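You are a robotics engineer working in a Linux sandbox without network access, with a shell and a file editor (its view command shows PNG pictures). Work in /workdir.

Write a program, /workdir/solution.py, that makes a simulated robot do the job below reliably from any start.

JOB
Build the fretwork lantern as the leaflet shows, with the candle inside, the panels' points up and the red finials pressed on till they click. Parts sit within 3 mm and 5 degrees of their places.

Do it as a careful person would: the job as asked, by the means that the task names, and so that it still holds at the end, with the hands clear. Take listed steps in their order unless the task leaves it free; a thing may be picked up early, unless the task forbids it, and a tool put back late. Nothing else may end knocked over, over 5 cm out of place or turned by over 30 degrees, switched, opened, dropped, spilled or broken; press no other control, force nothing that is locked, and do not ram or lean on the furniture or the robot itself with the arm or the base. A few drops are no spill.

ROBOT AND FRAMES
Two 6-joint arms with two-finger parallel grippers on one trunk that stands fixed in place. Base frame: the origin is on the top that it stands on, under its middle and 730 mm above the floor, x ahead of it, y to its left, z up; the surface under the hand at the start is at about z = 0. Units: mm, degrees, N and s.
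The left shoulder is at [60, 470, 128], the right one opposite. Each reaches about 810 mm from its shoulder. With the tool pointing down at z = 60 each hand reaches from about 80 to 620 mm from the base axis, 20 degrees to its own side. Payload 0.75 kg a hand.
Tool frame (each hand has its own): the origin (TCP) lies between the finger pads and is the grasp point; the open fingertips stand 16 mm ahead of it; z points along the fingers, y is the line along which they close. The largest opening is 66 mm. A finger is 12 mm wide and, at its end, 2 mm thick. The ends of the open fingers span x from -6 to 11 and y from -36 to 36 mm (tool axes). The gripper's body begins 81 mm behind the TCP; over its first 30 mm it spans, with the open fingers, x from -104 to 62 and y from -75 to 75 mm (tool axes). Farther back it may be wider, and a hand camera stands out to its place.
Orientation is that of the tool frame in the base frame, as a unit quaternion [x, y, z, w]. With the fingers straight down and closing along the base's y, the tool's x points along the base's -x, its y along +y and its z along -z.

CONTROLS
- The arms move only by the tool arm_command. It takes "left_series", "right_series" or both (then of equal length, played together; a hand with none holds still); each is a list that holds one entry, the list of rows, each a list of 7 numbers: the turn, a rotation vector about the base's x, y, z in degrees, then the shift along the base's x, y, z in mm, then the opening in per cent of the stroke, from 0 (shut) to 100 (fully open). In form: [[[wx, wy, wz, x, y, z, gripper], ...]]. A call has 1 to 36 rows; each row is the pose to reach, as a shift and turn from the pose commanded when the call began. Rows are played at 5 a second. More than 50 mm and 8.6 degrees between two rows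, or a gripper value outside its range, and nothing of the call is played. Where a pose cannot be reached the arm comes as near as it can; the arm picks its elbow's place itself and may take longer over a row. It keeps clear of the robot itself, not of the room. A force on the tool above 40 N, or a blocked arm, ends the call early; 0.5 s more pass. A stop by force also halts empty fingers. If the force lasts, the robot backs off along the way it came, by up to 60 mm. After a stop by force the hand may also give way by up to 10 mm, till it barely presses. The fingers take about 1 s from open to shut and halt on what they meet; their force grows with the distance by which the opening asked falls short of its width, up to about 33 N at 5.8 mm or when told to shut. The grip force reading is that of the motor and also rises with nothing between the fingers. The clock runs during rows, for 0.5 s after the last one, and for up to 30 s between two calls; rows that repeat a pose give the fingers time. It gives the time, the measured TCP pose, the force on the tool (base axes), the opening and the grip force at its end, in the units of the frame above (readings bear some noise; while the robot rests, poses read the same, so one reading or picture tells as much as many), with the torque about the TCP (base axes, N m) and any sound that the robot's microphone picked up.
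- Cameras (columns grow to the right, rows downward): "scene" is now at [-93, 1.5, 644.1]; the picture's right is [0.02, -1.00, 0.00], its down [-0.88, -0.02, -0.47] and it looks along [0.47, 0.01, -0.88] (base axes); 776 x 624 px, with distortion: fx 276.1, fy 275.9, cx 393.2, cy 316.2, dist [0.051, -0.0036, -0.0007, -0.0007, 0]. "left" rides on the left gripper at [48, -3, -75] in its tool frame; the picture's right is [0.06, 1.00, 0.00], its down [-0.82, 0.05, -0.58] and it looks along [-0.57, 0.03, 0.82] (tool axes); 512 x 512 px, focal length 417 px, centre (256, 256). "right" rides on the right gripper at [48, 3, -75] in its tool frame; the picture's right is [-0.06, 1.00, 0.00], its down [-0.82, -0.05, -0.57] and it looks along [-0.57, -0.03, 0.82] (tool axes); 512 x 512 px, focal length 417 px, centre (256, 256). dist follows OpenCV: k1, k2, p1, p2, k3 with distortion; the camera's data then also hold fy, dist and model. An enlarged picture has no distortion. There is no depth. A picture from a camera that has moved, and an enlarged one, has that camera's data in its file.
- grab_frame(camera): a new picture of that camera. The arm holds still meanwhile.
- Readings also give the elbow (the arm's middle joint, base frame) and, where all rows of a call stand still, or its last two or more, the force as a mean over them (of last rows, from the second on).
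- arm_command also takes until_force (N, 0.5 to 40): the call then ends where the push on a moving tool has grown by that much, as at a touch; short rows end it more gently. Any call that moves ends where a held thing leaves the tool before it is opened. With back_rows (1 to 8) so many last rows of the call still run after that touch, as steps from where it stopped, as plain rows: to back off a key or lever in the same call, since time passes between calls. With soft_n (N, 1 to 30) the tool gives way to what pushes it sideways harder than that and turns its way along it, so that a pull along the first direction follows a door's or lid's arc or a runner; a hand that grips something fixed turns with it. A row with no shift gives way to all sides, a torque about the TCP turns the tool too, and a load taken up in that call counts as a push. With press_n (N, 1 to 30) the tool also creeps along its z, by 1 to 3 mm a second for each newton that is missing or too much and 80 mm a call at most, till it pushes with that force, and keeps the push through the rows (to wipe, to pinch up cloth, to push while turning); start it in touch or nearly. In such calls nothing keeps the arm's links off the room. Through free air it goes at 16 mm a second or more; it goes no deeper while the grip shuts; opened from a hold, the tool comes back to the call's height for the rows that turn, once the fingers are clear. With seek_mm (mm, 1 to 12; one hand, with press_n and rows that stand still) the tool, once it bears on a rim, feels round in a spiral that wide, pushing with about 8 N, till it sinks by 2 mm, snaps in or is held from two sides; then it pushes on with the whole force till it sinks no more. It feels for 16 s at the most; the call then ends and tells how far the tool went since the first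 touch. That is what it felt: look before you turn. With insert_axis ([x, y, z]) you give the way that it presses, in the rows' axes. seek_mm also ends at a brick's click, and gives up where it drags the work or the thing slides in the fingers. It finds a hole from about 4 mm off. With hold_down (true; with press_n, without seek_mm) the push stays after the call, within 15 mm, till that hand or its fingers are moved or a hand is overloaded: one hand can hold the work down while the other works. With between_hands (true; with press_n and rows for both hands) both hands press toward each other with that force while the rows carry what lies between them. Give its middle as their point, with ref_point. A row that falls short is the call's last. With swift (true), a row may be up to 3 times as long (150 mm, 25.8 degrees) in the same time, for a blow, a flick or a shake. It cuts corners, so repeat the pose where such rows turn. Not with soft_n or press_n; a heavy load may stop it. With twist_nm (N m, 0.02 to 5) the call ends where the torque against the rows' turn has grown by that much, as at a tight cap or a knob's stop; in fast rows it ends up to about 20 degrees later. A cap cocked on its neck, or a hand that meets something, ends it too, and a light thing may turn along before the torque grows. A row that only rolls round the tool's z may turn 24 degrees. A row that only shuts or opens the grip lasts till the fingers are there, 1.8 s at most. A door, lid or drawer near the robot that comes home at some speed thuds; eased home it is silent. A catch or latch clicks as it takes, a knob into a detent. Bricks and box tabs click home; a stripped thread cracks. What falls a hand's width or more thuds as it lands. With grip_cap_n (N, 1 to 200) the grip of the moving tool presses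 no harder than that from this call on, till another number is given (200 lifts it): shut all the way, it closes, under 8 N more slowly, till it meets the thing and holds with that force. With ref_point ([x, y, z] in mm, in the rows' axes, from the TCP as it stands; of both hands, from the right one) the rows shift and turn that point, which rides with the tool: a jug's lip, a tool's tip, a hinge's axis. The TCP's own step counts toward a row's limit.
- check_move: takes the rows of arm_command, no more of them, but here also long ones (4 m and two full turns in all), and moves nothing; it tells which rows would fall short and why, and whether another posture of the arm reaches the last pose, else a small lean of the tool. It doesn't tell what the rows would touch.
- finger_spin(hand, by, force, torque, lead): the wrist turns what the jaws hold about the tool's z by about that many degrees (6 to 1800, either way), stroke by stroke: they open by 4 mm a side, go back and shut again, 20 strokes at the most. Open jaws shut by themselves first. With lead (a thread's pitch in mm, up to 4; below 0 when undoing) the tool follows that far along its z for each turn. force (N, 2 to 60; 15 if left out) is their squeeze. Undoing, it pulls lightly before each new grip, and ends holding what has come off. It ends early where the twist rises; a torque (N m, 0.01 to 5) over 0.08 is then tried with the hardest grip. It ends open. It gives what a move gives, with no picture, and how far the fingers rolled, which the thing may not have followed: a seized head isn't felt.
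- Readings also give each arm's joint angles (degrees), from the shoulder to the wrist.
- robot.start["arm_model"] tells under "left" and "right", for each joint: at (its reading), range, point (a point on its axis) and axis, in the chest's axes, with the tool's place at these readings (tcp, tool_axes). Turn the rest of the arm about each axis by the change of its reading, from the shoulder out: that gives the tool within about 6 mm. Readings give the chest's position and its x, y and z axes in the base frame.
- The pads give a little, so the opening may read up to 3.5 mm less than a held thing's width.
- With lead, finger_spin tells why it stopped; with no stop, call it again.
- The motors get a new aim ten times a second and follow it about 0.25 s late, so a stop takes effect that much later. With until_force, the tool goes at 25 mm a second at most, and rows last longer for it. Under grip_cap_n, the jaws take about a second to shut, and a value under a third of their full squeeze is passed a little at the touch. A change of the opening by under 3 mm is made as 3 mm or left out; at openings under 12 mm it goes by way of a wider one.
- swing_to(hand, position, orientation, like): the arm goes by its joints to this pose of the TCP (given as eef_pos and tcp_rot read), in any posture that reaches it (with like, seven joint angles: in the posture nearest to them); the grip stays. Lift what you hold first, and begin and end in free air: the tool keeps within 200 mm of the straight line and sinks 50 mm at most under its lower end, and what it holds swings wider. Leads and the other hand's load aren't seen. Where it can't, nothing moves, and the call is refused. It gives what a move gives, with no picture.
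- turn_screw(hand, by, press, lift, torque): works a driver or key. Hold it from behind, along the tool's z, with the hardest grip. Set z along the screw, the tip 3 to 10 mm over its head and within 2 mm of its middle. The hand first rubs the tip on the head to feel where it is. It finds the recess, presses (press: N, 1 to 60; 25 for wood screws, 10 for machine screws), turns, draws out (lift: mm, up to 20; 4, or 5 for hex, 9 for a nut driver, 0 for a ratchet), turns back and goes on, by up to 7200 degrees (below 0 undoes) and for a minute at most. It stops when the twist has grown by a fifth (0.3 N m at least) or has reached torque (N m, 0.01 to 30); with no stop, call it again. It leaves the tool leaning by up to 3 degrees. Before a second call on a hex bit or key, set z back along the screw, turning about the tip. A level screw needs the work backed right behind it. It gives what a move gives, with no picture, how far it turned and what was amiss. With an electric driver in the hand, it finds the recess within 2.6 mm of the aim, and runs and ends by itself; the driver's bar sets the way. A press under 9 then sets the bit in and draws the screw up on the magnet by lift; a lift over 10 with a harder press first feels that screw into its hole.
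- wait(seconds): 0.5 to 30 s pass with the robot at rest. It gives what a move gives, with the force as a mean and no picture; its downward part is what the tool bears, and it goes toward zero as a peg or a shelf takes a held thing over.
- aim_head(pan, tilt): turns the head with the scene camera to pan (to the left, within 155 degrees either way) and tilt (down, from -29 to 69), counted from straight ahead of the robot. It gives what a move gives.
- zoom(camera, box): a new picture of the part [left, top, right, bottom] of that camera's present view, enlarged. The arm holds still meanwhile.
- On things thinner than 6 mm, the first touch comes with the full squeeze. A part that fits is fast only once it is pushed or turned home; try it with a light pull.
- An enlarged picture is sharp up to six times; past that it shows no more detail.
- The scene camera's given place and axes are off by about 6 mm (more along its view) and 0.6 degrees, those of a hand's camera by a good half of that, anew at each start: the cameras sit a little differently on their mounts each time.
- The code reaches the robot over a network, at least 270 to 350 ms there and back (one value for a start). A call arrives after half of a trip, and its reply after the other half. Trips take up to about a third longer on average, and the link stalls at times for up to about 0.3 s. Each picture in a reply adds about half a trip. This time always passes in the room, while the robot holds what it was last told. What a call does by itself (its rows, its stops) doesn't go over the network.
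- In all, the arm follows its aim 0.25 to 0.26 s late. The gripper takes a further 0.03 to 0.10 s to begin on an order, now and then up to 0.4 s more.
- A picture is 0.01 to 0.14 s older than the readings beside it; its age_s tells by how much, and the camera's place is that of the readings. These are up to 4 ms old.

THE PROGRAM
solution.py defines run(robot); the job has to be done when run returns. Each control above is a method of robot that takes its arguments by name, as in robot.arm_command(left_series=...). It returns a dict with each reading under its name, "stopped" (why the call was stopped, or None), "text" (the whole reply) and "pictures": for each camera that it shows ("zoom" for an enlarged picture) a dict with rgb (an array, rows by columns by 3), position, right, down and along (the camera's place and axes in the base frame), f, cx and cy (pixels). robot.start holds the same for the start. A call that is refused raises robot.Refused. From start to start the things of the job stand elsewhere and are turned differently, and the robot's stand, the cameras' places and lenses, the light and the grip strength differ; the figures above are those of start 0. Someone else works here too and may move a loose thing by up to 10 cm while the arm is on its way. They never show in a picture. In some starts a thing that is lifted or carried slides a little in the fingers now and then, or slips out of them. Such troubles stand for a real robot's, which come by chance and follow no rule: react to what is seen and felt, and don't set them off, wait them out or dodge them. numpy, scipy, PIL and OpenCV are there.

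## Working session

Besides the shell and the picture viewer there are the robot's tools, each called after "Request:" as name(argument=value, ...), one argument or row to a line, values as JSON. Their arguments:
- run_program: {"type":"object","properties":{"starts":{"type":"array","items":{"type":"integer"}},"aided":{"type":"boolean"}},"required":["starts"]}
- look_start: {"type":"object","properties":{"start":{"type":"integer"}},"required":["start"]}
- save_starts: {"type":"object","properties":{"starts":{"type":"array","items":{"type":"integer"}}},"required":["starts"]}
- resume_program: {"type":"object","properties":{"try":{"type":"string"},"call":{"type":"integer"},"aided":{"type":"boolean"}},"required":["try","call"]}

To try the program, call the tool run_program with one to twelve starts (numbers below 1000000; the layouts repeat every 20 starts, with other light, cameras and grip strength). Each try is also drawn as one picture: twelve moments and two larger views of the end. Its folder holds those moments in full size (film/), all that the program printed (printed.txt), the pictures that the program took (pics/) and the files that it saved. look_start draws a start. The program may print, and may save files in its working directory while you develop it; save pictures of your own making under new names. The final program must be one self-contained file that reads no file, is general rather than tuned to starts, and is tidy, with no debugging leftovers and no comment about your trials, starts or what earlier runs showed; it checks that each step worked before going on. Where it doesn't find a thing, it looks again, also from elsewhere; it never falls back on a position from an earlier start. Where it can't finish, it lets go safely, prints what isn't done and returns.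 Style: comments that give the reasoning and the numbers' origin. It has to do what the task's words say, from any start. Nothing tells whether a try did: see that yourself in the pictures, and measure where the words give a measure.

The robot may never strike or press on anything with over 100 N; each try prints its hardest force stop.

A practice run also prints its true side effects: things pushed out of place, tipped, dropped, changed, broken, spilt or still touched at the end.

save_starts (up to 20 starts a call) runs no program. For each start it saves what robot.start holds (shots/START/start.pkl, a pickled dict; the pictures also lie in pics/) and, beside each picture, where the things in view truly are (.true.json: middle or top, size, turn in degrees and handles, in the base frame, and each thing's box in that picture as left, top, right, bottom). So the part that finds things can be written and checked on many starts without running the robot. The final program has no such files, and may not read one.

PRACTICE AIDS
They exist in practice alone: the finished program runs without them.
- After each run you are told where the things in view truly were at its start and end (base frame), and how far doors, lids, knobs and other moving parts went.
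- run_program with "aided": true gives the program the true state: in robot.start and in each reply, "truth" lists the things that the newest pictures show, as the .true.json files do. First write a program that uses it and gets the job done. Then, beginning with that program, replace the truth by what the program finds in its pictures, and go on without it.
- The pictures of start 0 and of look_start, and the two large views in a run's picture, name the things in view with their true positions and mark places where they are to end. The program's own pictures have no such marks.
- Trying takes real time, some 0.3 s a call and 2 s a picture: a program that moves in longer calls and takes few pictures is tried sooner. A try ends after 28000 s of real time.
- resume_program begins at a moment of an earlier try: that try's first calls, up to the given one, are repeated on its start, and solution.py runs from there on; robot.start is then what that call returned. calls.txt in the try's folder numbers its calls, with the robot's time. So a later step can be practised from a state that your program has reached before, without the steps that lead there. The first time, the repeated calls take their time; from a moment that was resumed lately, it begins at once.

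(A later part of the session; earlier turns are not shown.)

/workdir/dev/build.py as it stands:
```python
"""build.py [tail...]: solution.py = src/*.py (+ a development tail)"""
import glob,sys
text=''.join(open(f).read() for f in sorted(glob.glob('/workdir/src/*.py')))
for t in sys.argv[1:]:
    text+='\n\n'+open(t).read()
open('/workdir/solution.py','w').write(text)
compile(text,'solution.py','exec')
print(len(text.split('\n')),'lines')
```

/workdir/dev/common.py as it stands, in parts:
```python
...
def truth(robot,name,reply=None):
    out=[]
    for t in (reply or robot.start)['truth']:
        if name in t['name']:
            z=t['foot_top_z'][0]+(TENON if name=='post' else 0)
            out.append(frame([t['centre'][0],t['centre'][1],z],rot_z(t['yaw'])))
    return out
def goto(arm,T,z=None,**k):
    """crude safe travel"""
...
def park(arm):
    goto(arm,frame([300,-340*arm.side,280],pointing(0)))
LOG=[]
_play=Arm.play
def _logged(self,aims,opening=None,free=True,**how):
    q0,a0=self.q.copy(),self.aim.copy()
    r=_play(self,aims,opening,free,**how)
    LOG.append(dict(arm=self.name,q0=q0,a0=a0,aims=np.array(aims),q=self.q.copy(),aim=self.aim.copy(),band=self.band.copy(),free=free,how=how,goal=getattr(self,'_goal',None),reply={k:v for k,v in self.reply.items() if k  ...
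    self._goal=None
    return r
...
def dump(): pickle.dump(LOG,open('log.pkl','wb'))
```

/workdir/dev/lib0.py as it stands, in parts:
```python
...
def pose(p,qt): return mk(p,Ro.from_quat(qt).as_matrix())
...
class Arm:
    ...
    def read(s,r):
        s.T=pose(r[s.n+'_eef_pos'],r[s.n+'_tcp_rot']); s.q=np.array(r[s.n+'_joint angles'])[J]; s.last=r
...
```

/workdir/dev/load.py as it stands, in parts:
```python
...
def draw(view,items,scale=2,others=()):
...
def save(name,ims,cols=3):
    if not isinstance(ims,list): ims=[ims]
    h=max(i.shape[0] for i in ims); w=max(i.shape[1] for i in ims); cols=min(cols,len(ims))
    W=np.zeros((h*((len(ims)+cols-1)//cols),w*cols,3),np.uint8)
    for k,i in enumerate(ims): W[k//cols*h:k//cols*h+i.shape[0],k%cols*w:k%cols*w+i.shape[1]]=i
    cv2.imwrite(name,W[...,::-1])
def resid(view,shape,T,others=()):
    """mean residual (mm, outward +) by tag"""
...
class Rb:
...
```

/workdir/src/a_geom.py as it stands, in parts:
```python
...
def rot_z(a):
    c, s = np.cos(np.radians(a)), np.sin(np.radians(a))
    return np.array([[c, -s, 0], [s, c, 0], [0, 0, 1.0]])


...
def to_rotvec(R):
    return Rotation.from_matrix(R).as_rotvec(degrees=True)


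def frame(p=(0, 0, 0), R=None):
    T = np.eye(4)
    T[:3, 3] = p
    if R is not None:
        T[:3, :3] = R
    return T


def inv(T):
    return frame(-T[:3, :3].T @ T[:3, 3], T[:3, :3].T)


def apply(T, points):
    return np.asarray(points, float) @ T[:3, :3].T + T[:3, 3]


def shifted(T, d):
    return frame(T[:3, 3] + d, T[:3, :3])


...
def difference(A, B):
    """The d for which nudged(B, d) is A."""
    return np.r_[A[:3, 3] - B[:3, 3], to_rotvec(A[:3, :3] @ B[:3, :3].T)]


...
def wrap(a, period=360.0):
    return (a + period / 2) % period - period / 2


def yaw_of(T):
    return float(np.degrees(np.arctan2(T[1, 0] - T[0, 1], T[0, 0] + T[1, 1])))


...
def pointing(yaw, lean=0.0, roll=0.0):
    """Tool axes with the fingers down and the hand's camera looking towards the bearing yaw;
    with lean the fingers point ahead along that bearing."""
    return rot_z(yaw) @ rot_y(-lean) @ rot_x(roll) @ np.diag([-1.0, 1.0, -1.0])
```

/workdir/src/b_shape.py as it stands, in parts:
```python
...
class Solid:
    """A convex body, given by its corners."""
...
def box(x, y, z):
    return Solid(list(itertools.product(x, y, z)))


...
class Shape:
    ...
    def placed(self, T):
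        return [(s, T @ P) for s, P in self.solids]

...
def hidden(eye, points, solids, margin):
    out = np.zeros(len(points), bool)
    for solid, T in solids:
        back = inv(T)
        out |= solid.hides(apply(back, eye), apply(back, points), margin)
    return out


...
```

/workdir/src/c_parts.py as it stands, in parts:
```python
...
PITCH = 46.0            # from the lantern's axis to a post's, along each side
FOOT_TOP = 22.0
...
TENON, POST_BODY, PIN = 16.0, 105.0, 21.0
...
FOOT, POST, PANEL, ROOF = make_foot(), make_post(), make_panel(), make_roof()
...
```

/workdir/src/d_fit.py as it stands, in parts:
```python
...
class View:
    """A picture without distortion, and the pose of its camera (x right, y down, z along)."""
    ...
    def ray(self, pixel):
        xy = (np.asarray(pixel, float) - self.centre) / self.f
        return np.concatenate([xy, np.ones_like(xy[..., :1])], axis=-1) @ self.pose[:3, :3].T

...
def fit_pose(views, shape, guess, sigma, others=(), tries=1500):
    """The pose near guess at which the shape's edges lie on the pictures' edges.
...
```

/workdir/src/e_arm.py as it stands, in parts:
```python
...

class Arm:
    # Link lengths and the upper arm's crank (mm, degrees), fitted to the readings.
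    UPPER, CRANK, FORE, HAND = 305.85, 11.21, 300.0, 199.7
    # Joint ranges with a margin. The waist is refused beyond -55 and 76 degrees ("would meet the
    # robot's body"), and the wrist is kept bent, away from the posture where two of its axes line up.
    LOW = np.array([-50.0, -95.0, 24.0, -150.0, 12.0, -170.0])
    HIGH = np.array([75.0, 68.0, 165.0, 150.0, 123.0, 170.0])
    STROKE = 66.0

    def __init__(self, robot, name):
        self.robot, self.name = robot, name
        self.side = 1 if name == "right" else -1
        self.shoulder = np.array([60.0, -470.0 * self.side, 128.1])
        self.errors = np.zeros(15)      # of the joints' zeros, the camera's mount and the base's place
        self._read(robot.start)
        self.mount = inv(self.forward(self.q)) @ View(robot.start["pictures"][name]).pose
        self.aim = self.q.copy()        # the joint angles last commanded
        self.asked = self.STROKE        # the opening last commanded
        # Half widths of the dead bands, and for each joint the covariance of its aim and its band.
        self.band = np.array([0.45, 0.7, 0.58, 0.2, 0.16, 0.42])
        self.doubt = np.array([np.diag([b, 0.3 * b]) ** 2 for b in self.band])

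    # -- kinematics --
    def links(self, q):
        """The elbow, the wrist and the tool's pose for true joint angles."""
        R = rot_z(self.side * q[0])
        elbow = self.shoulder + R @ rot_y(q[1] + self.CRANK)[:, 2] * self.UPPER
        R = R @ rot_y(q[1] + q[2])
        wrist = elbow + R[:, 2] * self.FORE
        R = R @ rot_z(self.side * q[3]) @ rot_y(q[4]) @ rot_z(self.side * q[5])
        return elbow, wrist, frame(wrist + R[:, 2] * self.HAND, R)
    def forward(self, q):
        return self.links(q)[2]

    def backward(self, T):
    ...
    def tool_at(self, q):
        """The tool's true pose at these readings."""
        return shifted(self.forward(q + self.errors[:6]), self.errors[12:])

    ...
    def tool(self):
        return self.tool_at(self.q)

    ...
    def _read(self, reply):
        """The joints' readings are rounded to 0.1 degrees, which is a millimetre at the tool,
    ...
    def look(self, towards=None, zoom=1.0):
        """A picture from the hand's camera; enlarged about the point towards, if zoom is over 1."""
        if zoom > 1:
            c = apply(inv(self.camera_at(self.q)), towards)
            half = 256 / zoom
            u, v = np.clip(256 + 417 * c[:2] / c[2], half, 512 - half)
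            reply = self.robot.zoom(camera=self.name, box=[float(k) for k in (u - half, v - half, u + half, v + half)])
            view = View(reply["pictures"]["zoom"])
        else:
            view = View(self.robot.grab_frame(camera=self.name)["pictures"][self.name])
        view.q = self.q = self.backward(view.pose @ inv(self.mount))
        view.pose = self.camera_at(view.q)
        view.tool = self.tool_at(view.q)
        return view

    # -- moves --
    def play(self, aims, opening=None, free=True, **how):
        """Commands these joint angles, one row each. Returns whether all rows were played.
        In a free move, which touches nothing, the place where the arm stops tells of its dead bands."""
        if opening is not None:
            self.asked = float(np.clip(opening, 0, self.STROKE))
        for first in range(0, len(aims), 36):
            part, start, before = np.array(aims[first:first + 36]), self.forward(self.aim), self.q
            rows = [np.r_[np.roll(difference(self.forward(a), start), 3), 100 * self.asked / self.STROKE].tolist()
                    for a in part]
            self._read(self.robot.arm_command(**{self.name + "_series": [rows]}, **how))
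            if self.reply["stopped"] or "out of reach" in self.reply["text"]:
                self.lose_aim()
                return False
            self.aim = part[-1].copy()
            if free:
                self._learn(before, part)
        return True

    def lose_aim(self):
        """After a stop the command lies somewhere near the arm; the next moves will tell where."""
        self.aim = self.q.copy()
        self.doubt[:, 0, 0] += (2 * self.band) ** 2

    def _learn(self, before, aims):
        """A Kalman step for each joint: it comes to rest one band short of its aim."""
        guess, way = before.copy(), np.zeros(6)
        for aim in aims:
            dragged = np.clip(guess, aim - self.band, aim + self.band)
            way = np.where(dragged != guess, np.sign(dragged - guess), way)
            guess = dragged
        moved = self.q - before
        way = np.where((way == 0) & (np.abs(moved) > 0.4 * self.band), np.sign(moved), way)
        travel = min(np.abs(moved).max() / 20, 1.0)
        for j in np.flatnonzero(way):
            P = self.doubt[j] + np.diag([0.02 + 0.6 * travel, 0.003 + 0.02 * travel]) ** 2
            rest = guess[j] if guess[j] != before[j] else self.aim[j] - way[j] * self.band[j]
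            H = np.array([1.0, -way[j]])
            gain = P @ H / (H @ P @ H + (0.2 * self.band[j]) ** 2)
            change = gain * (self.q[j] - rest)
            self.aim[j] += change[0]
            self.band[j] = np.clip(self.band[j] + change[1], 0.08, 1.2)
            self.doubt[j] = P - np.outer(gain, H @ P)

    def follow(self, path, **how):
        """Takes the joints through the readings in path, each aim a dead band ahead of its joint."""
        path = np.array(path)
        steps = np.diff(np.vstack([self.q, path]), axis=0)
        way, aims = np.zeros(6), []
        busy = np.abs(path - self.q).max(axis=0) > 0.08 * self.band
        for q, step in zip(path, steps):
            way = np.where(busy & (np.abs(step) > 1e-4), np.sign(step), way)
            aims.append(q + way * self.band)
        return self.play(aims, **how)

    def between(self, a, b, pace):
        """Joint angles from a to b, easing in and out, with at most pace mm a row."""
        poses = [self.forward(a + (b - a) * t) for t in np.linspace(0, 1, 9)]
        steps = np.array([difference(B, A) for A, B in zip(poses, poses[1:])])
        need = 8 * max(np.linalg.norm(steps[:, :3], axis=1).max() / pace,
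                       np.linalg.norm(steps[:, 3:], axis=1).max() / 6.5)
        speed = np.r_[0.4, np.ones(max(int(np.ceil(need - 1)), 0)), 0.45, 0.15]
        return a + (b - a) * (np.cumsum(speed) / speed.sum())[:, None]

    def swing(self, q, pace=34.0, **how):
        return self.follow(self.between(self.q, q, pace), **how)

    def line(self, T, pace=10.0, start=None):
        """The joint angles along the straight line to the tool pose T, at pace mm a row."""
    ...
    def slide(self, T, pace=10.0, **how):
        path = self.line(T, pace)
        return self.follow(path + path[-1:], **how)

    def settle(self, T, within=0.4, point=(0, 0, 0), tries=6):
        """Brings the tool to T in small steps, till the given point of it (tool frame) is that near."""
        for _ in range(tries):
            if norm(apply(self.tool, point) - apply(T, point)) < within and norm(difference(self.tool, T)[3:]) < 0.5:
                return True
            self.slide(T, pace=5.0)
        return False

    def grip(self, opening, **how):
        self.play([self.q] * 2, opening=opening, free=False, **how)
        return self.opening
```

View /tmp/m.png

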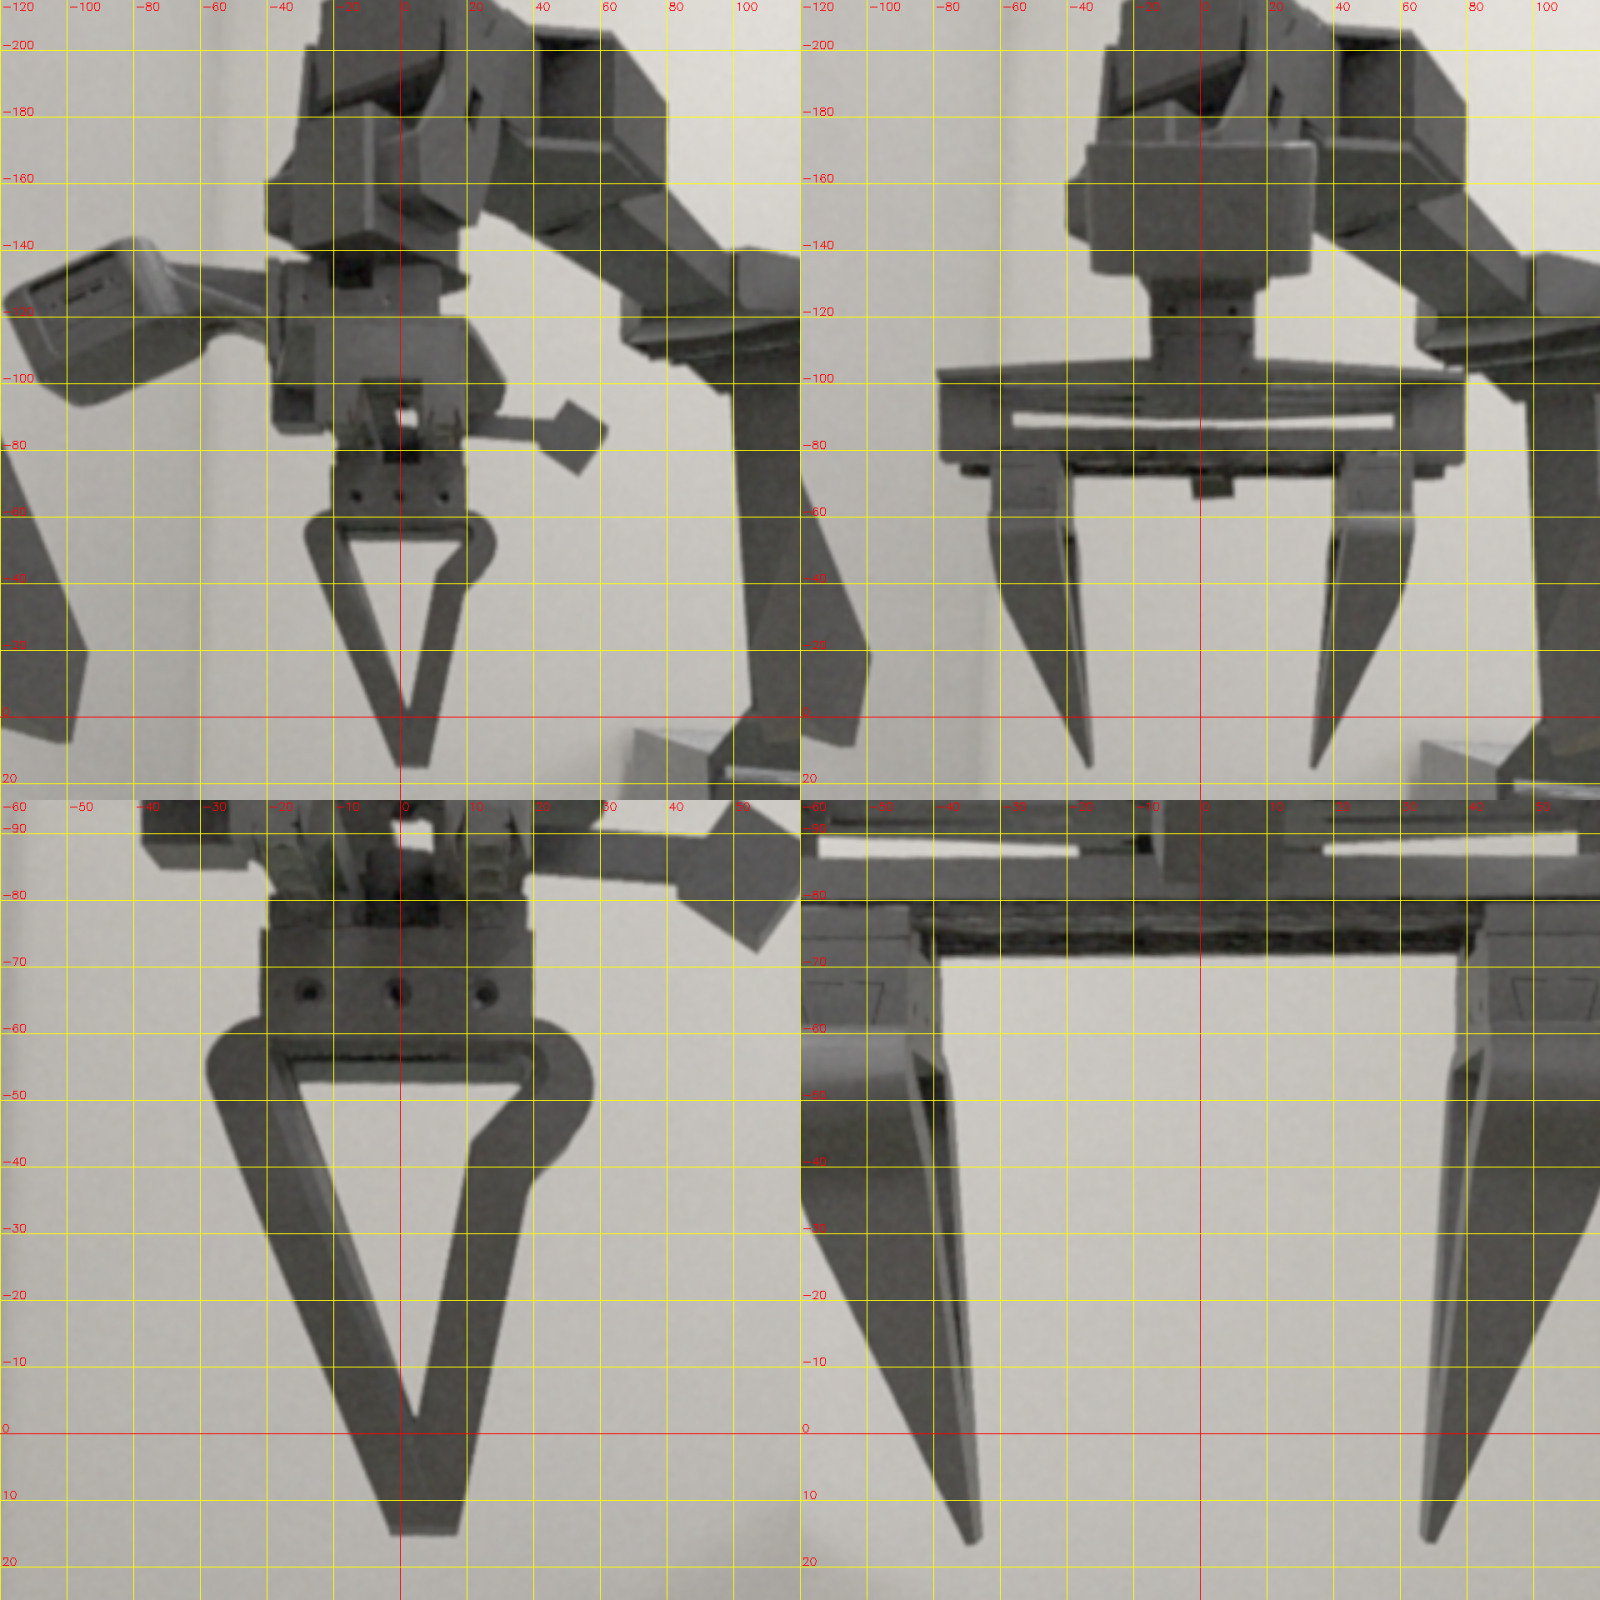

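```bash
cd /workdir; python3 - <<'E'
s=open('src/e_arm.py').read()
s=s.replace('''class Arm:
''','''def wedge(*levels):
    """A finger's piece through (z, x from, x to, y from, y to), y counted outwards from the fingertip's face."""
    return Solid([(x, y, z) for z, x0, x1, y0, y1 in levels for x in (x0, x1) for y in (y0, y1)])


# The hand in its tool frame, measured in pictures from the other hand's camera.
FINGER = [wedge((16.3, -2, 9.3, -0.3, 2.6), (-37, -23, 19.5, 2.5, 27)),
          wedge((-37, -23, 19.5, 2.5, 27), (-52, -29, 29, 3.5, 29), (-80, -20, 20, 4.5, 29))]
HAND_BODY = [box((-37, 31), (-76, 76), (-116, -78)),        # the rail
             box((20, 62), (-9, 9), (-96, -72)),            # the camera
             box((-120, -36), (-24, 24), (-144, -92)),      # a bracket on the other side
             box((-39, 30), (-36, 36), (-228, -116))]       # the wrist


def fingers(tool, opening):
    return [(piece, tool @ np.diag([1.0, side, 1, 1]) @ frame([0, opening / 2, 0]))
            for side in (1, -1) for piece in FINGER]


class Arm:
''',1)
a=s.index("        self.aim = self.q.copy()        # the joint angles last"); b=s.index("    # -- kinematics")
s=s[:a]+'''        self.aim = self.q.copy()        # the joint angles last commanded
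        self.aim_known = False
        self.asked = self.STROKE        # the opening last commanded
        # A joint comes to rest at its aim, plus its droop, less its dead band in the way that it went.
        # Both are learnt on the move, from these typical values on.
        self.droop = np.array([0.0, 0.7, 0.6, 0.0, 0.0, 0.0])
        self.band = np.array([0.33, 0.62, 0.5, 0.16, 0.13, 0.33])
        self.doubt = np.array([np.diag([b, 0.25 * b]) ** 2 for b in self.band])

'''+s[b:]
s=s.replace("        view.tool = self.tool_at(view.q)\n","        view.tool = self.tool_at(view.q)\n        view.screens = fingers(view.tool, self.opening)\n")
a=s.index("    # -- moves --"); b=s.index("    def between(")
s=s[:a]+'''    # -- moves --
    def play(self, aims, opening=None, **how):
        """Commands these joint angles, one row each. Returns whether all rows were played."""
        if opening is not None:
            self.asked = float(np.clip(opening, 0, self.STROKE))
        for first in range(0, len(aims), 36):
            part, start = np.array(aims[first:first + 36]), self.forward(self.aim)
            rows = [np.r_[np.roll(difference(self.forward(a), start), 3), 100 * self.asked / self.STROKE].tolist()
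                    for a in part]
            self._read(self.robot.arm_command(**{self.name + "_series": [rows]}, **how))
            if self.reply["stopped"] or "out of reach" in self.reply["text"]:
                self.lose_aim()
                return False
            self.aim = part[-1].copy()
        return True

    def lose_aim(self):
        """After a stop, the command lies somewhere near the arm."""
        self.aim, self.aim_known = self.q - self.droop, False

    def fix_aim(self):
        """Rows count from a command that can't be read; swing_to, in free air, sets it to a known pose."""
        if not self.aim_known:
            aim = np.clip(self.q - self.droop, self.LOW, self.HIGH)
            T = self.forward(aim)
            try:
                self._read(self.robot.swing_to(hand=self.name, position=T[:3, 3].tolist(),
                                               orientation=Rotation.from_matrix(T[:3, :3]).as_quat().tolist(),
                                               like=np.insert(aim, 2, 0).tolist()))
                self.aim, self.aim_known = aim, not self.reply["stopped"]
            except self.robot.Refused:
                pass

    def follow(self, path, free=True, rest=3, **how):
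        """Takes the joints through the readings in path, each aim a dead band ahead of its joint.
        After some rows of rest the aims drop back to the middle of the bands, where the joints don't creep.
        A free move touches nothing, so its end tells of droop and bands."""
        before, path = self.q, np.array(path)
        busy = np.abs(path - before).max(axis=0) > 0.1 * self.band
        way, aims = np.zeros(6), []
        for q, step in zip(path, np.diff(np.vstack([before, path]), axis=0)):
            way = np.where(busy & (np.abs(step) > 1e-4), np.sign(step), way)
            aims.append(q - self.droop + way * self.band)
        played = self.play(aims + aims[-1:] * rest + [path[-1] - self.droop] * (rest > 0), **how)
        if played and free and rest:
            travel = min(np.abs(path[-1] - before).max() / 20, 1.0)
            for j in np.flatnonzero(way):       # a Kalman step for each joint that was sent somewhere
                P = self.doubt[j] + np.diag([0.03 + 0.6 * travel, 0.01 + 0.06 * travel]) ** 2 * self.band[j] ** 2
                H = np.array([1.0, -way[j]])
                gain = P @ H / (H @ P @ H + 0.03 ** 2 + (0.12 * self.band[j]) ** 2)
                change = gain * (self.q[j] - path[-1, j])
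                self.droop[j] += change[0]
                self.band[j] = np.clip(self.band[j] + change[1], 0.06, 1.2)
                self.doubt[j] = P - np.outer(gain, H @ P)
        return played

'''+s[b:]
s=s.replace("        return self.follow(self.between(self.q, q, pace), **how)","        self.fix_aim()\n        return self.follow(self.between(self.q, q, pace), **how)")
s=s.replace("        path = self.line(T, pace)\n        return self.follow(path + path[-1:], **how)","        return self.follow(self.line(T, pace), **how)")
s=s.replace("self.play([self.q] * 2, opening=opening, free=False, **how)","self.play([self.q - self.droop] * 2, opening=opening, **how)")
open('src/e_arm.py','w').write(s)
s=open('dev/common.py').read()
s=s.replace("def _logged(self,aims,opening=None,free=True,**how):","def _logged(self,aims,opening=None,**how):").replace("_play(self,aims,opening,free,**how)","_play(self,aims,opening,**how)").replace("free=free,","droop=self.droop.copy(),")
open('dev/common.py','w').write(s)
E
cat > /tmp/g.py <<'E'
exec(open('/workdir/dev/load.py').read())
own=pickle.load(open('/workdir/dev/own.pkl','rb')); held=pickle.load(open('/workdir/dev/held.pkl','rb'))
ims=[]
for p,op in [own[0],own[2],own[3],(held[0],19.4)]:
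    v=View(p); uv=np.stack(np.meshgrid(np.arange(512),np.arange(512)),-1).reshape(-1,2)
    m=hidden(v.eye,v.eye+v.ray(uv)*300,fingers(p['tool'],op),0).reshape(512,512).astype(np.uint8)
    im=(255*(v.rgb/255.)**.6).astype(np.uint8); im[m!=cv2.erode(m,np.ones((3,3)))]=(255,255,0); ims.append(im)
v.screens=fingers(p['tool'],op)
T=p['tool']@frame([0,0,92],np.diag([-1.,1,-1]))
f=fit_pose([v],POST,T,[2,1,2,1,2,1]); print(f.support,f.count,f.sigma,difference(f.pose,T),resid(v,POST,f.pose))
ims[-1]=draw(v,[(POST,f.pose)],1)
save('/tmp/m.png',ims,4)
E
python3 /tmp/g.py
```

```text
0.9320388349514563 206 [0.11 0.1  0.21 0.06 0.09 0.32] [-1.22 -0.33 -0.43  0.15  0.32  0.06] {0: -0.02, 1: 0.02, 2: -0.02, 3: 0.02, 4: -0.02, 5: -0.11}
```

View /tmp/m.png

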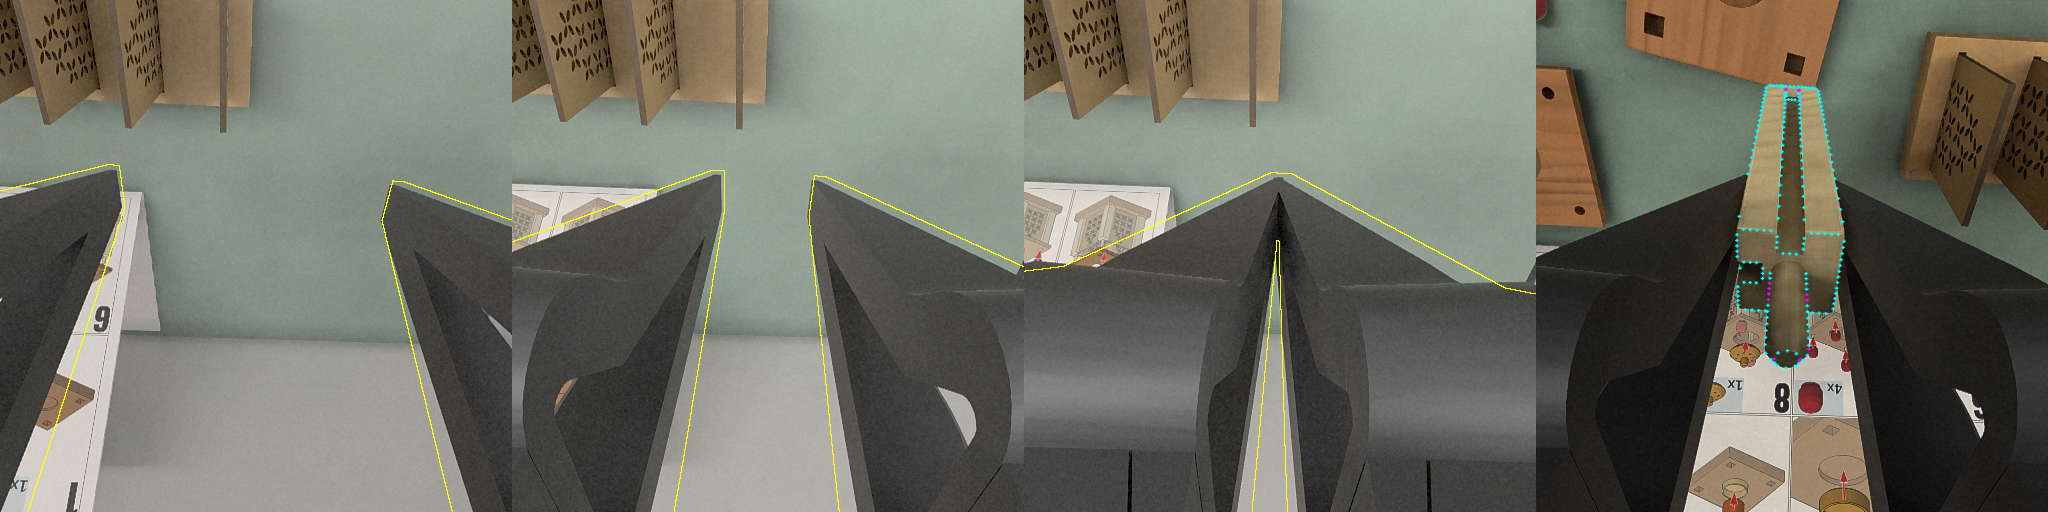

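```bash
cd /workdir; cat > dev/t_post.py <<'E'
def run(robot):
    L,R=Arm(robot,'left'),Arm(robot,'right')
    L.errors,R.errors,F=pickle.load(open('/workdir/dev/cal0.pkl','rb'))
    park(R)
    P=truth(robot,'post')[3]
    G=frame(apply(P,[3.5*-1*-1*0,0,92]),pointing(0)); L.grip(36); goto(L,shifted(G,[0,0,50]),z=200); L.settle(shifted(G,[0,0,50]))
    v=L.look(); P=fit_pose([v],POST,P,[2,2,1,.5,.5,2]).pose
    G=P@frame([3,0,92],pointing(0)); L.slide(G); L.settle(G)
    print('grip',L.grip(0)); held=inv(L.tool)@P; L.slide(shifted(L.tool,[0,0,40]),pace=5,free=False)
    # corner with the grooves inward
    k=[k for k in range(4) if abs(wrap(yaw_of(F)+90*k+0))<45][0]
    S=frame(R=rot_z(90*k))@frame([PITCH,PITCH,FOOT_TOP])
    state=dict(F=F,held=held)
    def see():
        v=L.look(apply(L.tool,[0,0,60]),1.0)
        p=fit_pose([v],POST,v.tool@state['held'],[1.5,1,1.5,1,1,1],FOOT.placed(state['F']),tries=600)
        f=fit_pose([v],FOOT,state['F'],[1.5,1.5,.3,.1,.1,1],POST.placed(p.pose),tries=600)
        state['F']=f.pose; state['held']=inv(v.tool)@p.pose
        rel=inv(f.pose@S)@p.pose
        return np.r_[apply(rel,[0,0,-TENON]),to_rotvec(rel[:3,:3])],(round(p.support,2),round(f.support,2))
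    def goal(dx,dy,dz): return state['F']@S@frame([dx,dy,TENON+dz])@inv(state['held'])
    goto(L,goal(0,0,15),z=170); print(see())
    tip=lambda:apply(state['held'],[0,0,-TENON])
    for off in ((0,0),(0,0),(0,0),(.5,0),(0,.5),(1,0),(0,-1),(1.5,1.5)):
        n=len(LOG)
        L.slide(goal(*off,3),pace=5); see(); L.settle(goal(*off,2),.25,tip()); a=see()[0]; n=len(LOG)-n
        L.slide(goal(*off,-6),pace=2,free=False); f=L.reply['left_wrist_force']; b=see()[0]
        print('plain',off,n,a,'->',b,f)
        L.slide(goal(b[0],b[1],6),pace=3,free=False)
    for off,mm in (((1,0),3),((-1.5,1.5),4),((0,2.5),4)):
        L.slide(goal(*off,3),pace=5); see(); L.settle(goal(*off,1),.4,tip()); a=see()[0]; t=L.reply['clock']; F0=state['F']
        L.play([L.q-L.droop]*3,press_n=10,seek_mm=mm); txt=[l for l in L.reply['text'].split('\n') if not l.startswith(('left_','right_','chest','head','clock'))]
        b=see()[0]; print('seek',off,a,'->',b,round(L.reply['clock']-t,1),L.reply['left_wrist_force'],difference(state['F'],F0),L.reply['stopped'],txt)
        L.lose_aim(); L.slide(goal(b[0],b[1],12),pace=3,free=False); print(see()); L.fix_aim()
    print(L.band,L.droop)
    dump()
E
python3 dev/build.py dev/common.py dev/t_post.py
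```

```text
899 lines
```

Request:
run_program(
  starts=[0],
  aided=true,
)

```text
start 0: the program ran to its end; ended at 288 s after 162 calls; force stops 0; side effects: lantern post is still touched; picture: runs/014_start0/film.png
truly, at the start (base frame, mm): lantern foot middle [220.0, 24.0, 11.0], turned 168.0 degrees; grooved post middle [173.0, 336.0, 75.0], turned 0.0 degrees; fretwork panel middle [303.0, 322.0, 56.0], turned 0.0 degrees; grooved post middle [173.0, 282.0, 75.0], turned 90.0 degrees; fretwork panel middle [303.0, 268.0, 56.0], turned 0.0 degrees; grooved post middle [173.0, 228.0, 75.0], turned -90.0 degrees; fretwork panel middle [303.0, 218.0, 56.0], turned 0.0 degrees; grooved post middle [173.0, 174.0, 75.0], turned 0.0 degrees; fretwork panel middle [303.0, 168.0, 56.0], turned 0.0 degrees; brass candle cup middle [429.0, -285.0, 7.0], turned 40.0 degrees; votive candle middle [160.0, -102.0, 20.0], turned -34.0 degrees; lantern roof middle [348.0, -155.0, 17.0], turned -90.0 degrees; brass cowl middle [40.0, -316.0, 20.0], turned -137.0 degrees; wooden finial middle [341.0, -352.0, 12.0], turned -132.0 degrees; wooden finial middle [384.0, 98.0, 12.0], turned -40.0 degrees; wooden finial middle [362.0, 46.0, 12.0], turned -123.0 degrees
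truly, at the end (base frame, mm): lantern foot middle [220.0, 24.0, 11.0], turned 169.0 degrees; grooved post middle [173.0, 336.0, 75.0], turned 0.0 degrees; fretwork panel middle [303.0, 322.0, 56.0], turned 0.0 degrees; grooved post middle [173.0, 282.0, 75.0], turned 90.0 degrees; fretwork panel middle [303.0, 268.0, 56.0], turned 0.0 degrees; grooved post middle [173.0, 228.0, 75.0], turned -90.0 degrees; fretwork panel middle [303.0, 218.0, 56.0], turned 0.0 degrees; grooved post middle [274.0, 60.0, 103.0], turned -12.0 degrees; fretwork panel middle [303.0, 168.0, 56.0], turned 0.0 degrees; brass candle cup middle [429.0, -285.0, 7.0], turned 40.0 degrees; votive candle middle [160.0, -102.0, 20.0], turned -34.0 degrees; lantern roof middle [348.0, -155.0, 17.0], turned -90.0 degrees; brass cowl middle [40.0, -316.0, 20.0], turned -137.0 degrees; wooden finial middle [341.0, -352.0, 12.0], turned -132.0 degrees; wooden finial middle [362.0, 46.0, 12.0], turned -123.0 degrees; wooden finial middle [249.0, -114.0, 12.0], turned 161.0 degrees
 0.08 -0.03] -> [ 0.14 -1.66 -0.24 -0.33  0.28 -0.05] [-0.8, -0.5, 7.2]
plain (0, 0) 7 [ 1.63 -1.36  2.7  -0.32 -0.26  0.05] -> [ 1.76 -1.21 -0.17 -0.36 -0.4  -0.12] [-0.3, 1.5, 4.6]
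plain (0, 0) 7 [ 0.1   0.19  2.09 -0.    0.01 -0.12] -> [ 0.13 -0.16 -2.08 -0.13  0.03 -0.08] [0.3, 0.4, -0.7]
plain (0.5, 0) 7 [ 0.36 -0.45  2.39 -0.17  0.04 -0.06] -> [ 1.1  -1.53  0.05 -0.4  -0.21 -0.02] [-0.1, -1.7, 5.4]
plain (0, 0.5) 7 [ 0.48  0.67  2.94 -0.04 -0.09 -0.01] -> [ 0.75 -0.62 -0.84 -0.31 -0.27 -0.02] [-0.8, 1.0, 1.1]
plain (1, 0) 7 [ 0.41  0.5   1.74  0.02  0.14 -0.11] -> [ 0.46 -0.36 -1.23 -0.08  0.26 -0.12] [-0.9, 1.1, 5.3]
plain (0, -1) 7 [ 0.12 -2.28  2.22 -0.29 -0.04 -0.11] -> [ 0.72 -2.21 -0.27 -0.33  0.13 -0.31] [1.2, 0.1, 8.5]
plain (1.5, 1.5) 7 [ 1.49  2.29  2.21  0.11 -0.02 -0.07] -> [ 1.91  1.74 -0.06  0.34  0.19  0.02] [0.1, -0.4, 6.1]
seek (1, 0) [ 1.01 -0.35  0.56  0.    0.09  0.08] -> [ 5.16 -6.28 -0.21 -1.41 -0.51  0.89] 18.4 [-0.8, 0.2, 10.3] [-0.09 -0.38 -0.04  0.    0.01 -0.12] None ["left joints allow a turn about the tool's z of: [220.0, -120.0]", 'the left tool went since the first touch: [0.6, -0.8, -1.1]']
(array([ 1.44, -1.97,  0.18,  0.94,  0.7 , -0.85]), (0.97, 1.0))
seek (-1.5, 1.5) [-0.81  1.67  1.43  0.02 -0.08 -0.2 ] -> [ -0.04  -0.13 -15.74   0.26   1.04  -0.2 ] 5.0 [0.5, 1.2, 5.6] [ 0.11 -0.42 -0.01 -0.    0.01 -0.02] stopped in row 3 (left hand): it sank and bears again, or is held from two sides; the commanded pose is now the measured one ["left joints allow a turn about the tool's z of: [220.0, -120.0]", 'the left tool went since the first touch: [1.1, -0.5, -15.6]', 'stopped in row 3 (left hand): it sank and bears again, or is held from two sides; the commanded pose is now the measured one']
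(array([-0.76,  0.04,  9.24,  0.  ,  0.2 , -0.36]), (0.94, 1.0))
seek (0, 2.5) [-0.53  2.82  0.68 -0.04  0.06  0.02] -> [  0.12  -0.21 -15.72  -0.08   1.49  -0.24] 4.9 [-0.2, -0.4, 5.0] [ 0.37 -0.33 -0.01  0.    0.    0.05] stopped in row 3 (left hand): it sank and bears again, or is held from two sides; the commanded pose is now the measured one ["left joints allow a turn about the tool's z of: [220.0, -120.0]", 'the left tool went since the first touch: [1.8, -1.2, -15.1]', 'stopped in row 3 (left hand): it sank and bears again, or is held from two sides; the commanded pose is now the measured one']
(array([-0.01, -2.04, 10.22, -0.54,  0.08, -0.55]), (0.94, 1.0))
[0.26 0.67 0.38 0.06 0.07 0.28] [-0.03  1.02  0.52  0.08  0.14  0.04]
```

```bash
cd /workdir; cat $(ls -d runs/* | tail -1)/printed.txt | cut -c1-420 | head -8
```

```text
grip 19.0
(array([-0.66, -1.21, 14.28,  0.21,  0.28,  0.27]), (0.95, 1.0))
plain (0, 0) 7 [-0.54 -0.85  2.17 -0.19  0.08 -0.03] -> [ 0.14 -1.66 -0.24 -0.33  0.28 -0.05] [-0.8, -0.5, 7.2]
plain (0, 0) 7 [ 1.63 -1.36  2.7  -0.32 -0.26  0.05] -> [ 1.76 -1.21 -0.17 -0.36 -0.4  -0.12] [-0.3, 1.5, 4.6]
plain (0, 0) 7 [ 0.1   0.19  2.09 -0.    0.01 -0.12] -> [ 0.13 -0.16 -2.08 -0.13  0.03 -0.08] [0.3, 0.4, -0.7]
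plain (0.5, 0) 7 [ 0.36 -0.45  2.39 -0.17  0.04 -0.06] -> [ 1.1  -1.53  0.05 -0.4  -0.21 -0.02] [-0.1, -1.7, 5.4]
plain (0, 0.5) 7 [ 0.48  0.67  2.94 -0.04 -0.09 -0.01] -> [ 0.75 -0.62 -0.84 -0.31 -0.27 -0.02] [-0.8, 1.0, 1.1]
plain (1, 0) 7 [ 0.41  0.5   1.74  0.02  0.14 -0.11] -> [ 0.46 -0.36 -1.23 -0.08  0.26 -0.12] [-0.9, 1.1, 5.3]
```

```bash
cd /workdir; cat > /tmp/f.py <<'E'
exec(open('/workdir/dev/load.py').read())
exec(open('/workdir/dev/plot.py').read())
log=pickle.load(open('/workdir/runs/014_start0/log.pkl','rb'))
rows=[]
for e in log[18:48]:
    if e['goal'] is not None: print(len(e['aims']),'want',e['goal']-e['q0'],'got',e['q']-e['q0'],'edge-q0',e['aims'][-2]-e['q0'])
E
python3 /tmp/f.py; cat dev/plot.py
```

```text
11 want [ -6.79  28.58 -37.32   0.11   9.22 -18.22] got [ -6.67  28.98 -37.46   0.     9.8  -17.9 ] edge-q0 [ -6.89  28.5  -38.3    0.12   9.44 -18.23]
6 want [-0.12  0.09  4.12  0.11 -5.05 -0.33] got [-0.06  0.21  4.05  0.3  -5.1  -0.3 ] edge-q0 [-0.34 -0.38  4.12  0.19 -5.75 -0.63]
7 want [-0.1  -0.13  2.37 -0.08 -2.59 -0.37] got [-0.14 -0.06  2.46 -0.16 -3.34 -0.55] edge-q0 [-0.36 -1.71  2.43 -0.2  -3.25 -0.69]
5 want [ 0.02 -0.07  0.09  0.09  0.59  0.16] got [-0.   -0.02  0.43  0.02  0.39  0.05] edge-q0 [ 0.05 -1.71  0.09  0.13  0.58  0.32]
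5 want [ 0.02 -0.05 -0.34  0.08  0.2   0.12] got [ 0.   -0.03 -0.62  0.    0.6   0.  ] edge-q0 [ 0.06 -1.17 -1.31  0.13  0.31  0.34]
5 want [ 0.02 -0.01  0.28  0.08 -0.4   0.12] got [ 0.    0.02  0.24  0.1  -0.5   0.2 ] edge-q0 [ 0.06 -1.13  0.18  0.15 -0.7   0.38]
5 want [ 0.02 -0.04  0.04 -0.02  0.1  -0.08] got [ 0.01 -0.04  0.06 -0.1   0.2  -0.1 ] edge-q0 [ 0.05 -1.16 -0.04 -0.09  0.08 -0.29]
5 want [ 0.01  0.   -0.02  0.08 -0.1   0.02] got [ 0.    0.01 -0.05  0.    0.    0.  ] edge-q0 [ 0.05 -1.12 -0.45  0.15 -0.37  0.04]
5 want [ 0.01 -0.    0.03  0.08 -0.1   0.02] got [ 0.   -0.02  0.05  0.3  -0.2   0.  ] edge-q0 [ 0.04 -1.12 -0.4   0.16 -0.4   0.04]
9 want [ 0.    0.34  1.05 -0.19 -1.29  0.06] got [ 0.01 -0.04  0.54 -0.18 -0.92  0.08] edge-q0 [ 0.04 -0.24  0.96 -0.25 -1.57  0.31]
7 want [ 0.28 -0.13 -1.01 -0.44  1.22  0.41] got [ 0.45 -0.06 -0.67 -0.46  0.85  0.55] edge-q0 [ 0.59 -1.8  -1.79 -0.5   1.16  0.65]
5 want [-0.29 -0.25  0.52  0.02 -0.31 -0.25] got [-0.23 -0.02  0.4   0.   -0.6  -0.2 ] edge-q0 [-0.52 -1.91  0.43  0.08 -0.59 -0.45]
5 want [ 0.01 -0.17  0.21 -0.04  0.22 -0.  ] got [ 0.04 -0.13  0.34 -0.01 -0.14  0.04] edge-q0 [ 0.02 -1.92  0.15 -0.1   0.18  0.01]
5 want [-0.04 -0.04 -0.13 -0.03  0.35 -0.04] got [-0.01 -0.03  0.05  0.   -0.1   0.  ] edge-q0 [-0.29 -1.24 -0.92 -0.09  0.41 -0.26]
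5 want [-0.03 -0.02 -0.18 -0.03  0.45 -0.04] got [-0.07 -0.03  0.02  0.    0.3   0.  ] edge-q0 [-0.3  -1.21 -1.06 -0.1   0.61 -0.27]
5 want [ 0.04  0.02 -0.2  -0.03  0.15 -0.04] got [ 0.13  0.06 -0.58 -0.1   0.3   0.  ] edge-q0 [ 0.33 -1.18 -1.16 -0.1   0.34 -0.28]
5 want [-0.09 -0.05  0.37  0.07 -0.15 -0.04] got [-0.04 -0.09  0.25  0.1   0.1  -0.1 ] edge-q0 [-0.35 -1.24  0.29  0.13 -0.32 -0.29]
5 want [-0.05  0.04  0.13 -0.03 -0.25  0.06] got [-0.08  0.02  0.04  0.   -0.5   0.  ] edge-q0 [-0.33 -1.15  0.08 -0.09 -0.47  0.29]
9 want [ 0.05  0.35  1.13  0.   -1.07  0.  ] got [ 0.1  -0.01  0.62 -0.15 -0.73 -0.1 ] edge-q0 [ 0.28 -0.27  1.11 -0.01 -1.25  0.01]
7 want [-0.05  0.35 -1.75  0.08  1.93  0.04] got [-0.03  0.27 -1.69  0.06  2.26  0.04] edge-q0 [-0.33 -0.27 -2.57  0.14  2.09  0.29]
5 want [ 0.05 -0.23  1.01  0.02 -1.09  0.08] got [ 0.04 -0.05  0.95  0.1  -1.    0.  ] edge-q0 [ 0.28 -1.99  0.99  0.08 -1.27  0.33]
5 want [ 0.03 -0.11  0.09 -0.09 -0.17  0.12] got [ 0.02 -0.11  0.31  0.06 -0.51  0.03] edge-q0 [ 0.26 -1.94  0.09 -0.16 -0.37  0.39]
5 want [ 0.   -0.01 -0.22 -0.14  0.34  0.09] got [-0.02  0.01 -0.4  -0.1   0.4   0.  ] edge-q0 [-0.01 -1.26 -1.06 -0.24  0.53  0.39]
5 want [ 0.02 -0.01  0.18 -0.04 -0.06  0.09] got [-0.   -0.02  0.25  0.1  -0.1   0.2 ] edge-q0 [ 0.01 -1.27  0.15 -0.14 -0.2   0.41]
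5 want [ 0.03  0.01 -0.07 -0.14  0.04 -0.11] got [ 0.01  0.04 -0.03 -0.2   0.2  -0.1 ] edge-q0 [ 0.26 -1.24 -0.85 -0.26  0.22 -0.31]
5 want [ 0.02 -0.03 -0.04  0.06 -0.16 -0.01] got [ 0.04 -0.02 -0.06  0.   -0.1   0.  ] edge-q0 [ 0.01 -1.28 -0.84  0.09 -0.31  0.03]
5 want [-0.02 -0.01  0.02  0.06 -0.06 -0.01] got [-0.05 -0.02  0.02  0.1   0.    0.  ] edge-q0 [-0.03 -1.26 -0.4   0.1  -0.22  0.03]
9 want [ 0.03  0.32  1.08 -0.01 -1.39  0.16] got [ 0.02 -0.08  0.98 -0.05 -1.23  0.09] edge-q0 [ 0.27 -0.36  1.02 -0.12 -1.56  0.45]
7 want [ 0.07 -0.2  -1.25 -0.1   1.54  0.15] got [ 0.03 -0.06 -1.28 -0.02  1.66  0.1 ] edge-q0 [ 0.31 -2.03 -2.05 -0.21  1.67  0.45]
5 want [-0.01 -0.02  0.41 -0.09 -0.63  0.  ] got [-0.   -0.06  0.46 -0.1  -0.7   0.  ] edge-q0 [-0.02 -1.27  0.36 -0.19 -0.8   0.05]
import numpy as np,cv2
def panel(series,xr,yr,title='',w=300,h=240,line=False):
    im=np.full((h,w,3),255,np.uint8)
    f=lambda x,y:(int((x-xr[0])/(xr[1]-xr[0])*w),int(h-(y-yr[0])/(yr[1]-yr[0])*h))
    cv2.line(im,f(xr[0],0),f(xr[1],0),(180,)*3); cv2.line(im,f(0,yr[0]),f(0,yr[1]),(180,)*3)
    for (x,y),c in zip(series,[(200,0,0),(0,0,220),(0,150,0),(200,120,0),(150,0,150),(0,0,0)]):
        pts=[f(a,b) for a,b in zip(x,y)]
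        for p in pts: cv2.circle(im,p,1,c,-1)
        if line: cv2.polylines(im,[np.array(pts)],False,c)
    cv2.putText(im,f'{title} x{xr} y{yr}',(3,12),0,.36,(0,0,0)); cv2.rectangle(im,(0,0),(w-1,h-1),(0,0,0))
    return im
```

```bash
cd /workdir; cat > /tmp/f.py <<'E'
exec(open('/workdir/dev/load.py').read())
log=[e for e in pickle.load(open('/workdir/runs/014_start0/log.pkl','rb')) if e['arm']=='left']
a=Arm(Rb(0),'left')
D=[]
for e,n in zip(log,log[1:]):
    if np.abs(n['q0']-e['q']).max()>1e-9:
        r=e['reply']; qj=np.delete(r['left_joint angles'],2); qq=a.backward(frame(r['left_eef_pos'],Rotation.from_quat(r['left_tcp_rot']).as_matrix()))
        D.append(np.r_[n['q0']-e['q'],difference(a.forward(n['q0']),a.forward(e['q'])),qj-qq])
D=np.array(D); print(D[:22]); print(D.mean(0)); print(D.std(0))
E
python3 /tmp/f.py
```

```text
[[ 0.01  0.01 -0.05 -0.1   0.    0.    0.31  0.09  0.2   0.03 -0.1   0.02 -0.08  0.    0.07  0.12 -0.03 -0.1 ]
 [ 0.03  0.07 -0.03 -0.03 -0.05 -0.11  0.08 -0.33 -0.22  0.01 -0.03 -0.15 -0.06 -0.03 -0.    0.15  0.07 -0.13]
 [ 0.03  0.01 -0.02 -0.04  0.04 -0.05 -0.16 -0.01  0.02  0.04 -0.02 -0.09 -0.07 -0.1   0.07  0.14 -0.05 -0.08]
 [ 0.    0.04 -0.06 -0.02  0.01 -0.05  0.14 -0.16 -0.05  0.01 -0.02 -0.05 -0.01 -0.05  0.03  0.04 -0.07 -0.1 ]
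 [ 0.01  0.04 -0.09 -0.02  0.12 -0.08 -0.01 -0.01  0.15  0.07  0.01 -0.09 -0.04  0.03  0.02  0.08  0.02 -0.09]
 [-0.06  0.02 -0.03  0.06 -0.05 -0.15  0.4  -0.13 -0.04 -0.07  0.02 -0.08 -0.01 -0.09  0.11 -0.06 -0.03  0.04]
 [-0.03 -0.01  0.02  0.01 -0.06 -0.04  0.28  0.01 -0.06 -0.05 -0.02 -0.    0.03  0.04 -0.02 -0.06  0.12 -0.12]
 [-0.    0.02 -0.04 -0.05  0.03 -0.    0.2   0.    0.04  0.03 -0.04 -0.01  0.01  0.02 -0.03  0.14  0.08 -0.05]
 [-0.05 -0.   -0.03  0.04  0.04 -0.04  0.25  0.14  0.18 -0.01  0.03  0.02 -0.06 -0.03  0.06  0.04 -0.   -0.12]
 [-0.04  0.03  0.03  0.04  0.01 -0.03  0.07  0.21 -0.39  0.04  0.07  0.02 -0.   -0.02 -0.02 -0.    0.07 -0.13]
 [ 0.02  0.03 -0.05 -0.05  0.03 -0.09  0.06 -0.1   0.05  0.03 -0.04 -0.12 -0.   -0.03 -0.01  0.1   0.04 -0.05]
 [-0.03  0.03 -0.1   0.02  0.04 -0.1   0.29 -0.19  0.27 -0.03 -0.   -0.07 -0.    0.09 -0.15  0.    0.17 -0.07]
 [-0.04  0.06 -0.08  0.03  0.04 -0.1   0.27 -0.1  -0.09  0.01  0.03 -0.06  0.01  0.   -0.   -0.03  0.01 -0.05]
 [-0.03  0.01 -0.03  0.05 -0.01 -0.01  0.17 -0.12  0.11 -0.05  0.03  0.03 -0.01  0.02 -0.01 -0.02  0.04 -0.1 ]
 [-0.01 -0.01 -0.06  0.04  0.05 -0.02  0.03 -0.12  0.38 -0.04  0.02 -0.    0.05 -0.05 -0.06 -0.02  0.13 -0.07]
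 [-0.04  0.03 -0.06  0.03  0.04 -0.04  0.28  0.    0.04  0.    0.03  0.01  0.   -0.01 -0.03  0.05  0.07 -0.12]
 [-0.   -0.01 -0.01 -0.03 -0.01 -0.03  0.15 -0.03  0.17 -0.02 -0.05 -0.03 -0.07 -0.01  0.08  0.1   0.01 -0.12]
 [ 0.    0.01 -0.02 -0.01  0.02 -0.07 -0.   -0.02  0.03  0.01 -0.01 -0.08 -0.    0.01  0.03  0.01 -0.02  0.07]
 [-0.01  0.04 -0.08  0.02 -0.01 -0.09  0.2  -0.37  0.08 -0.05 -0.01 -0.08  0.03  0.03 -0.06  0.04  0.05  0.02]
 [ 0.01  0.02 -0.06  0.    0.18 -0.05 -0.26  0.27  0.15  0.13  0.06 -0.06  0.03 -0.01  0.01  0.   -0.05  0.03]
 [ 0.04  0.   -0.03 -0.03 -0.04  0.02 -0.1  -0.35  0.15 -0.04 -0.05 -0.03 -0.02  0.04 -0.04  0.07  0.17 -0.04]
 [ 0.01  0.03 -0.04 -0.08 -0.27 -0.05  0.68 -0.92 -0.01 -0.21 -0.19 -0.08 -0.   -0.02  0.03  0.07 -0.05 -0.07]]
[-0.01  0.02 -0.03 -0.    0.01 -0.05  0.1  -0.06  0.02  0.   -0.   -0.05 -0.01 -0.01 -0.01  0.05  0.04 -0.07]
[0.03 0.03 0.04 0.04 0.1  0.04 0.26 0.33 0.16 0.08 0.07 0.05 0.04 0.04 0.06 0.06 0.07 0.06]
```

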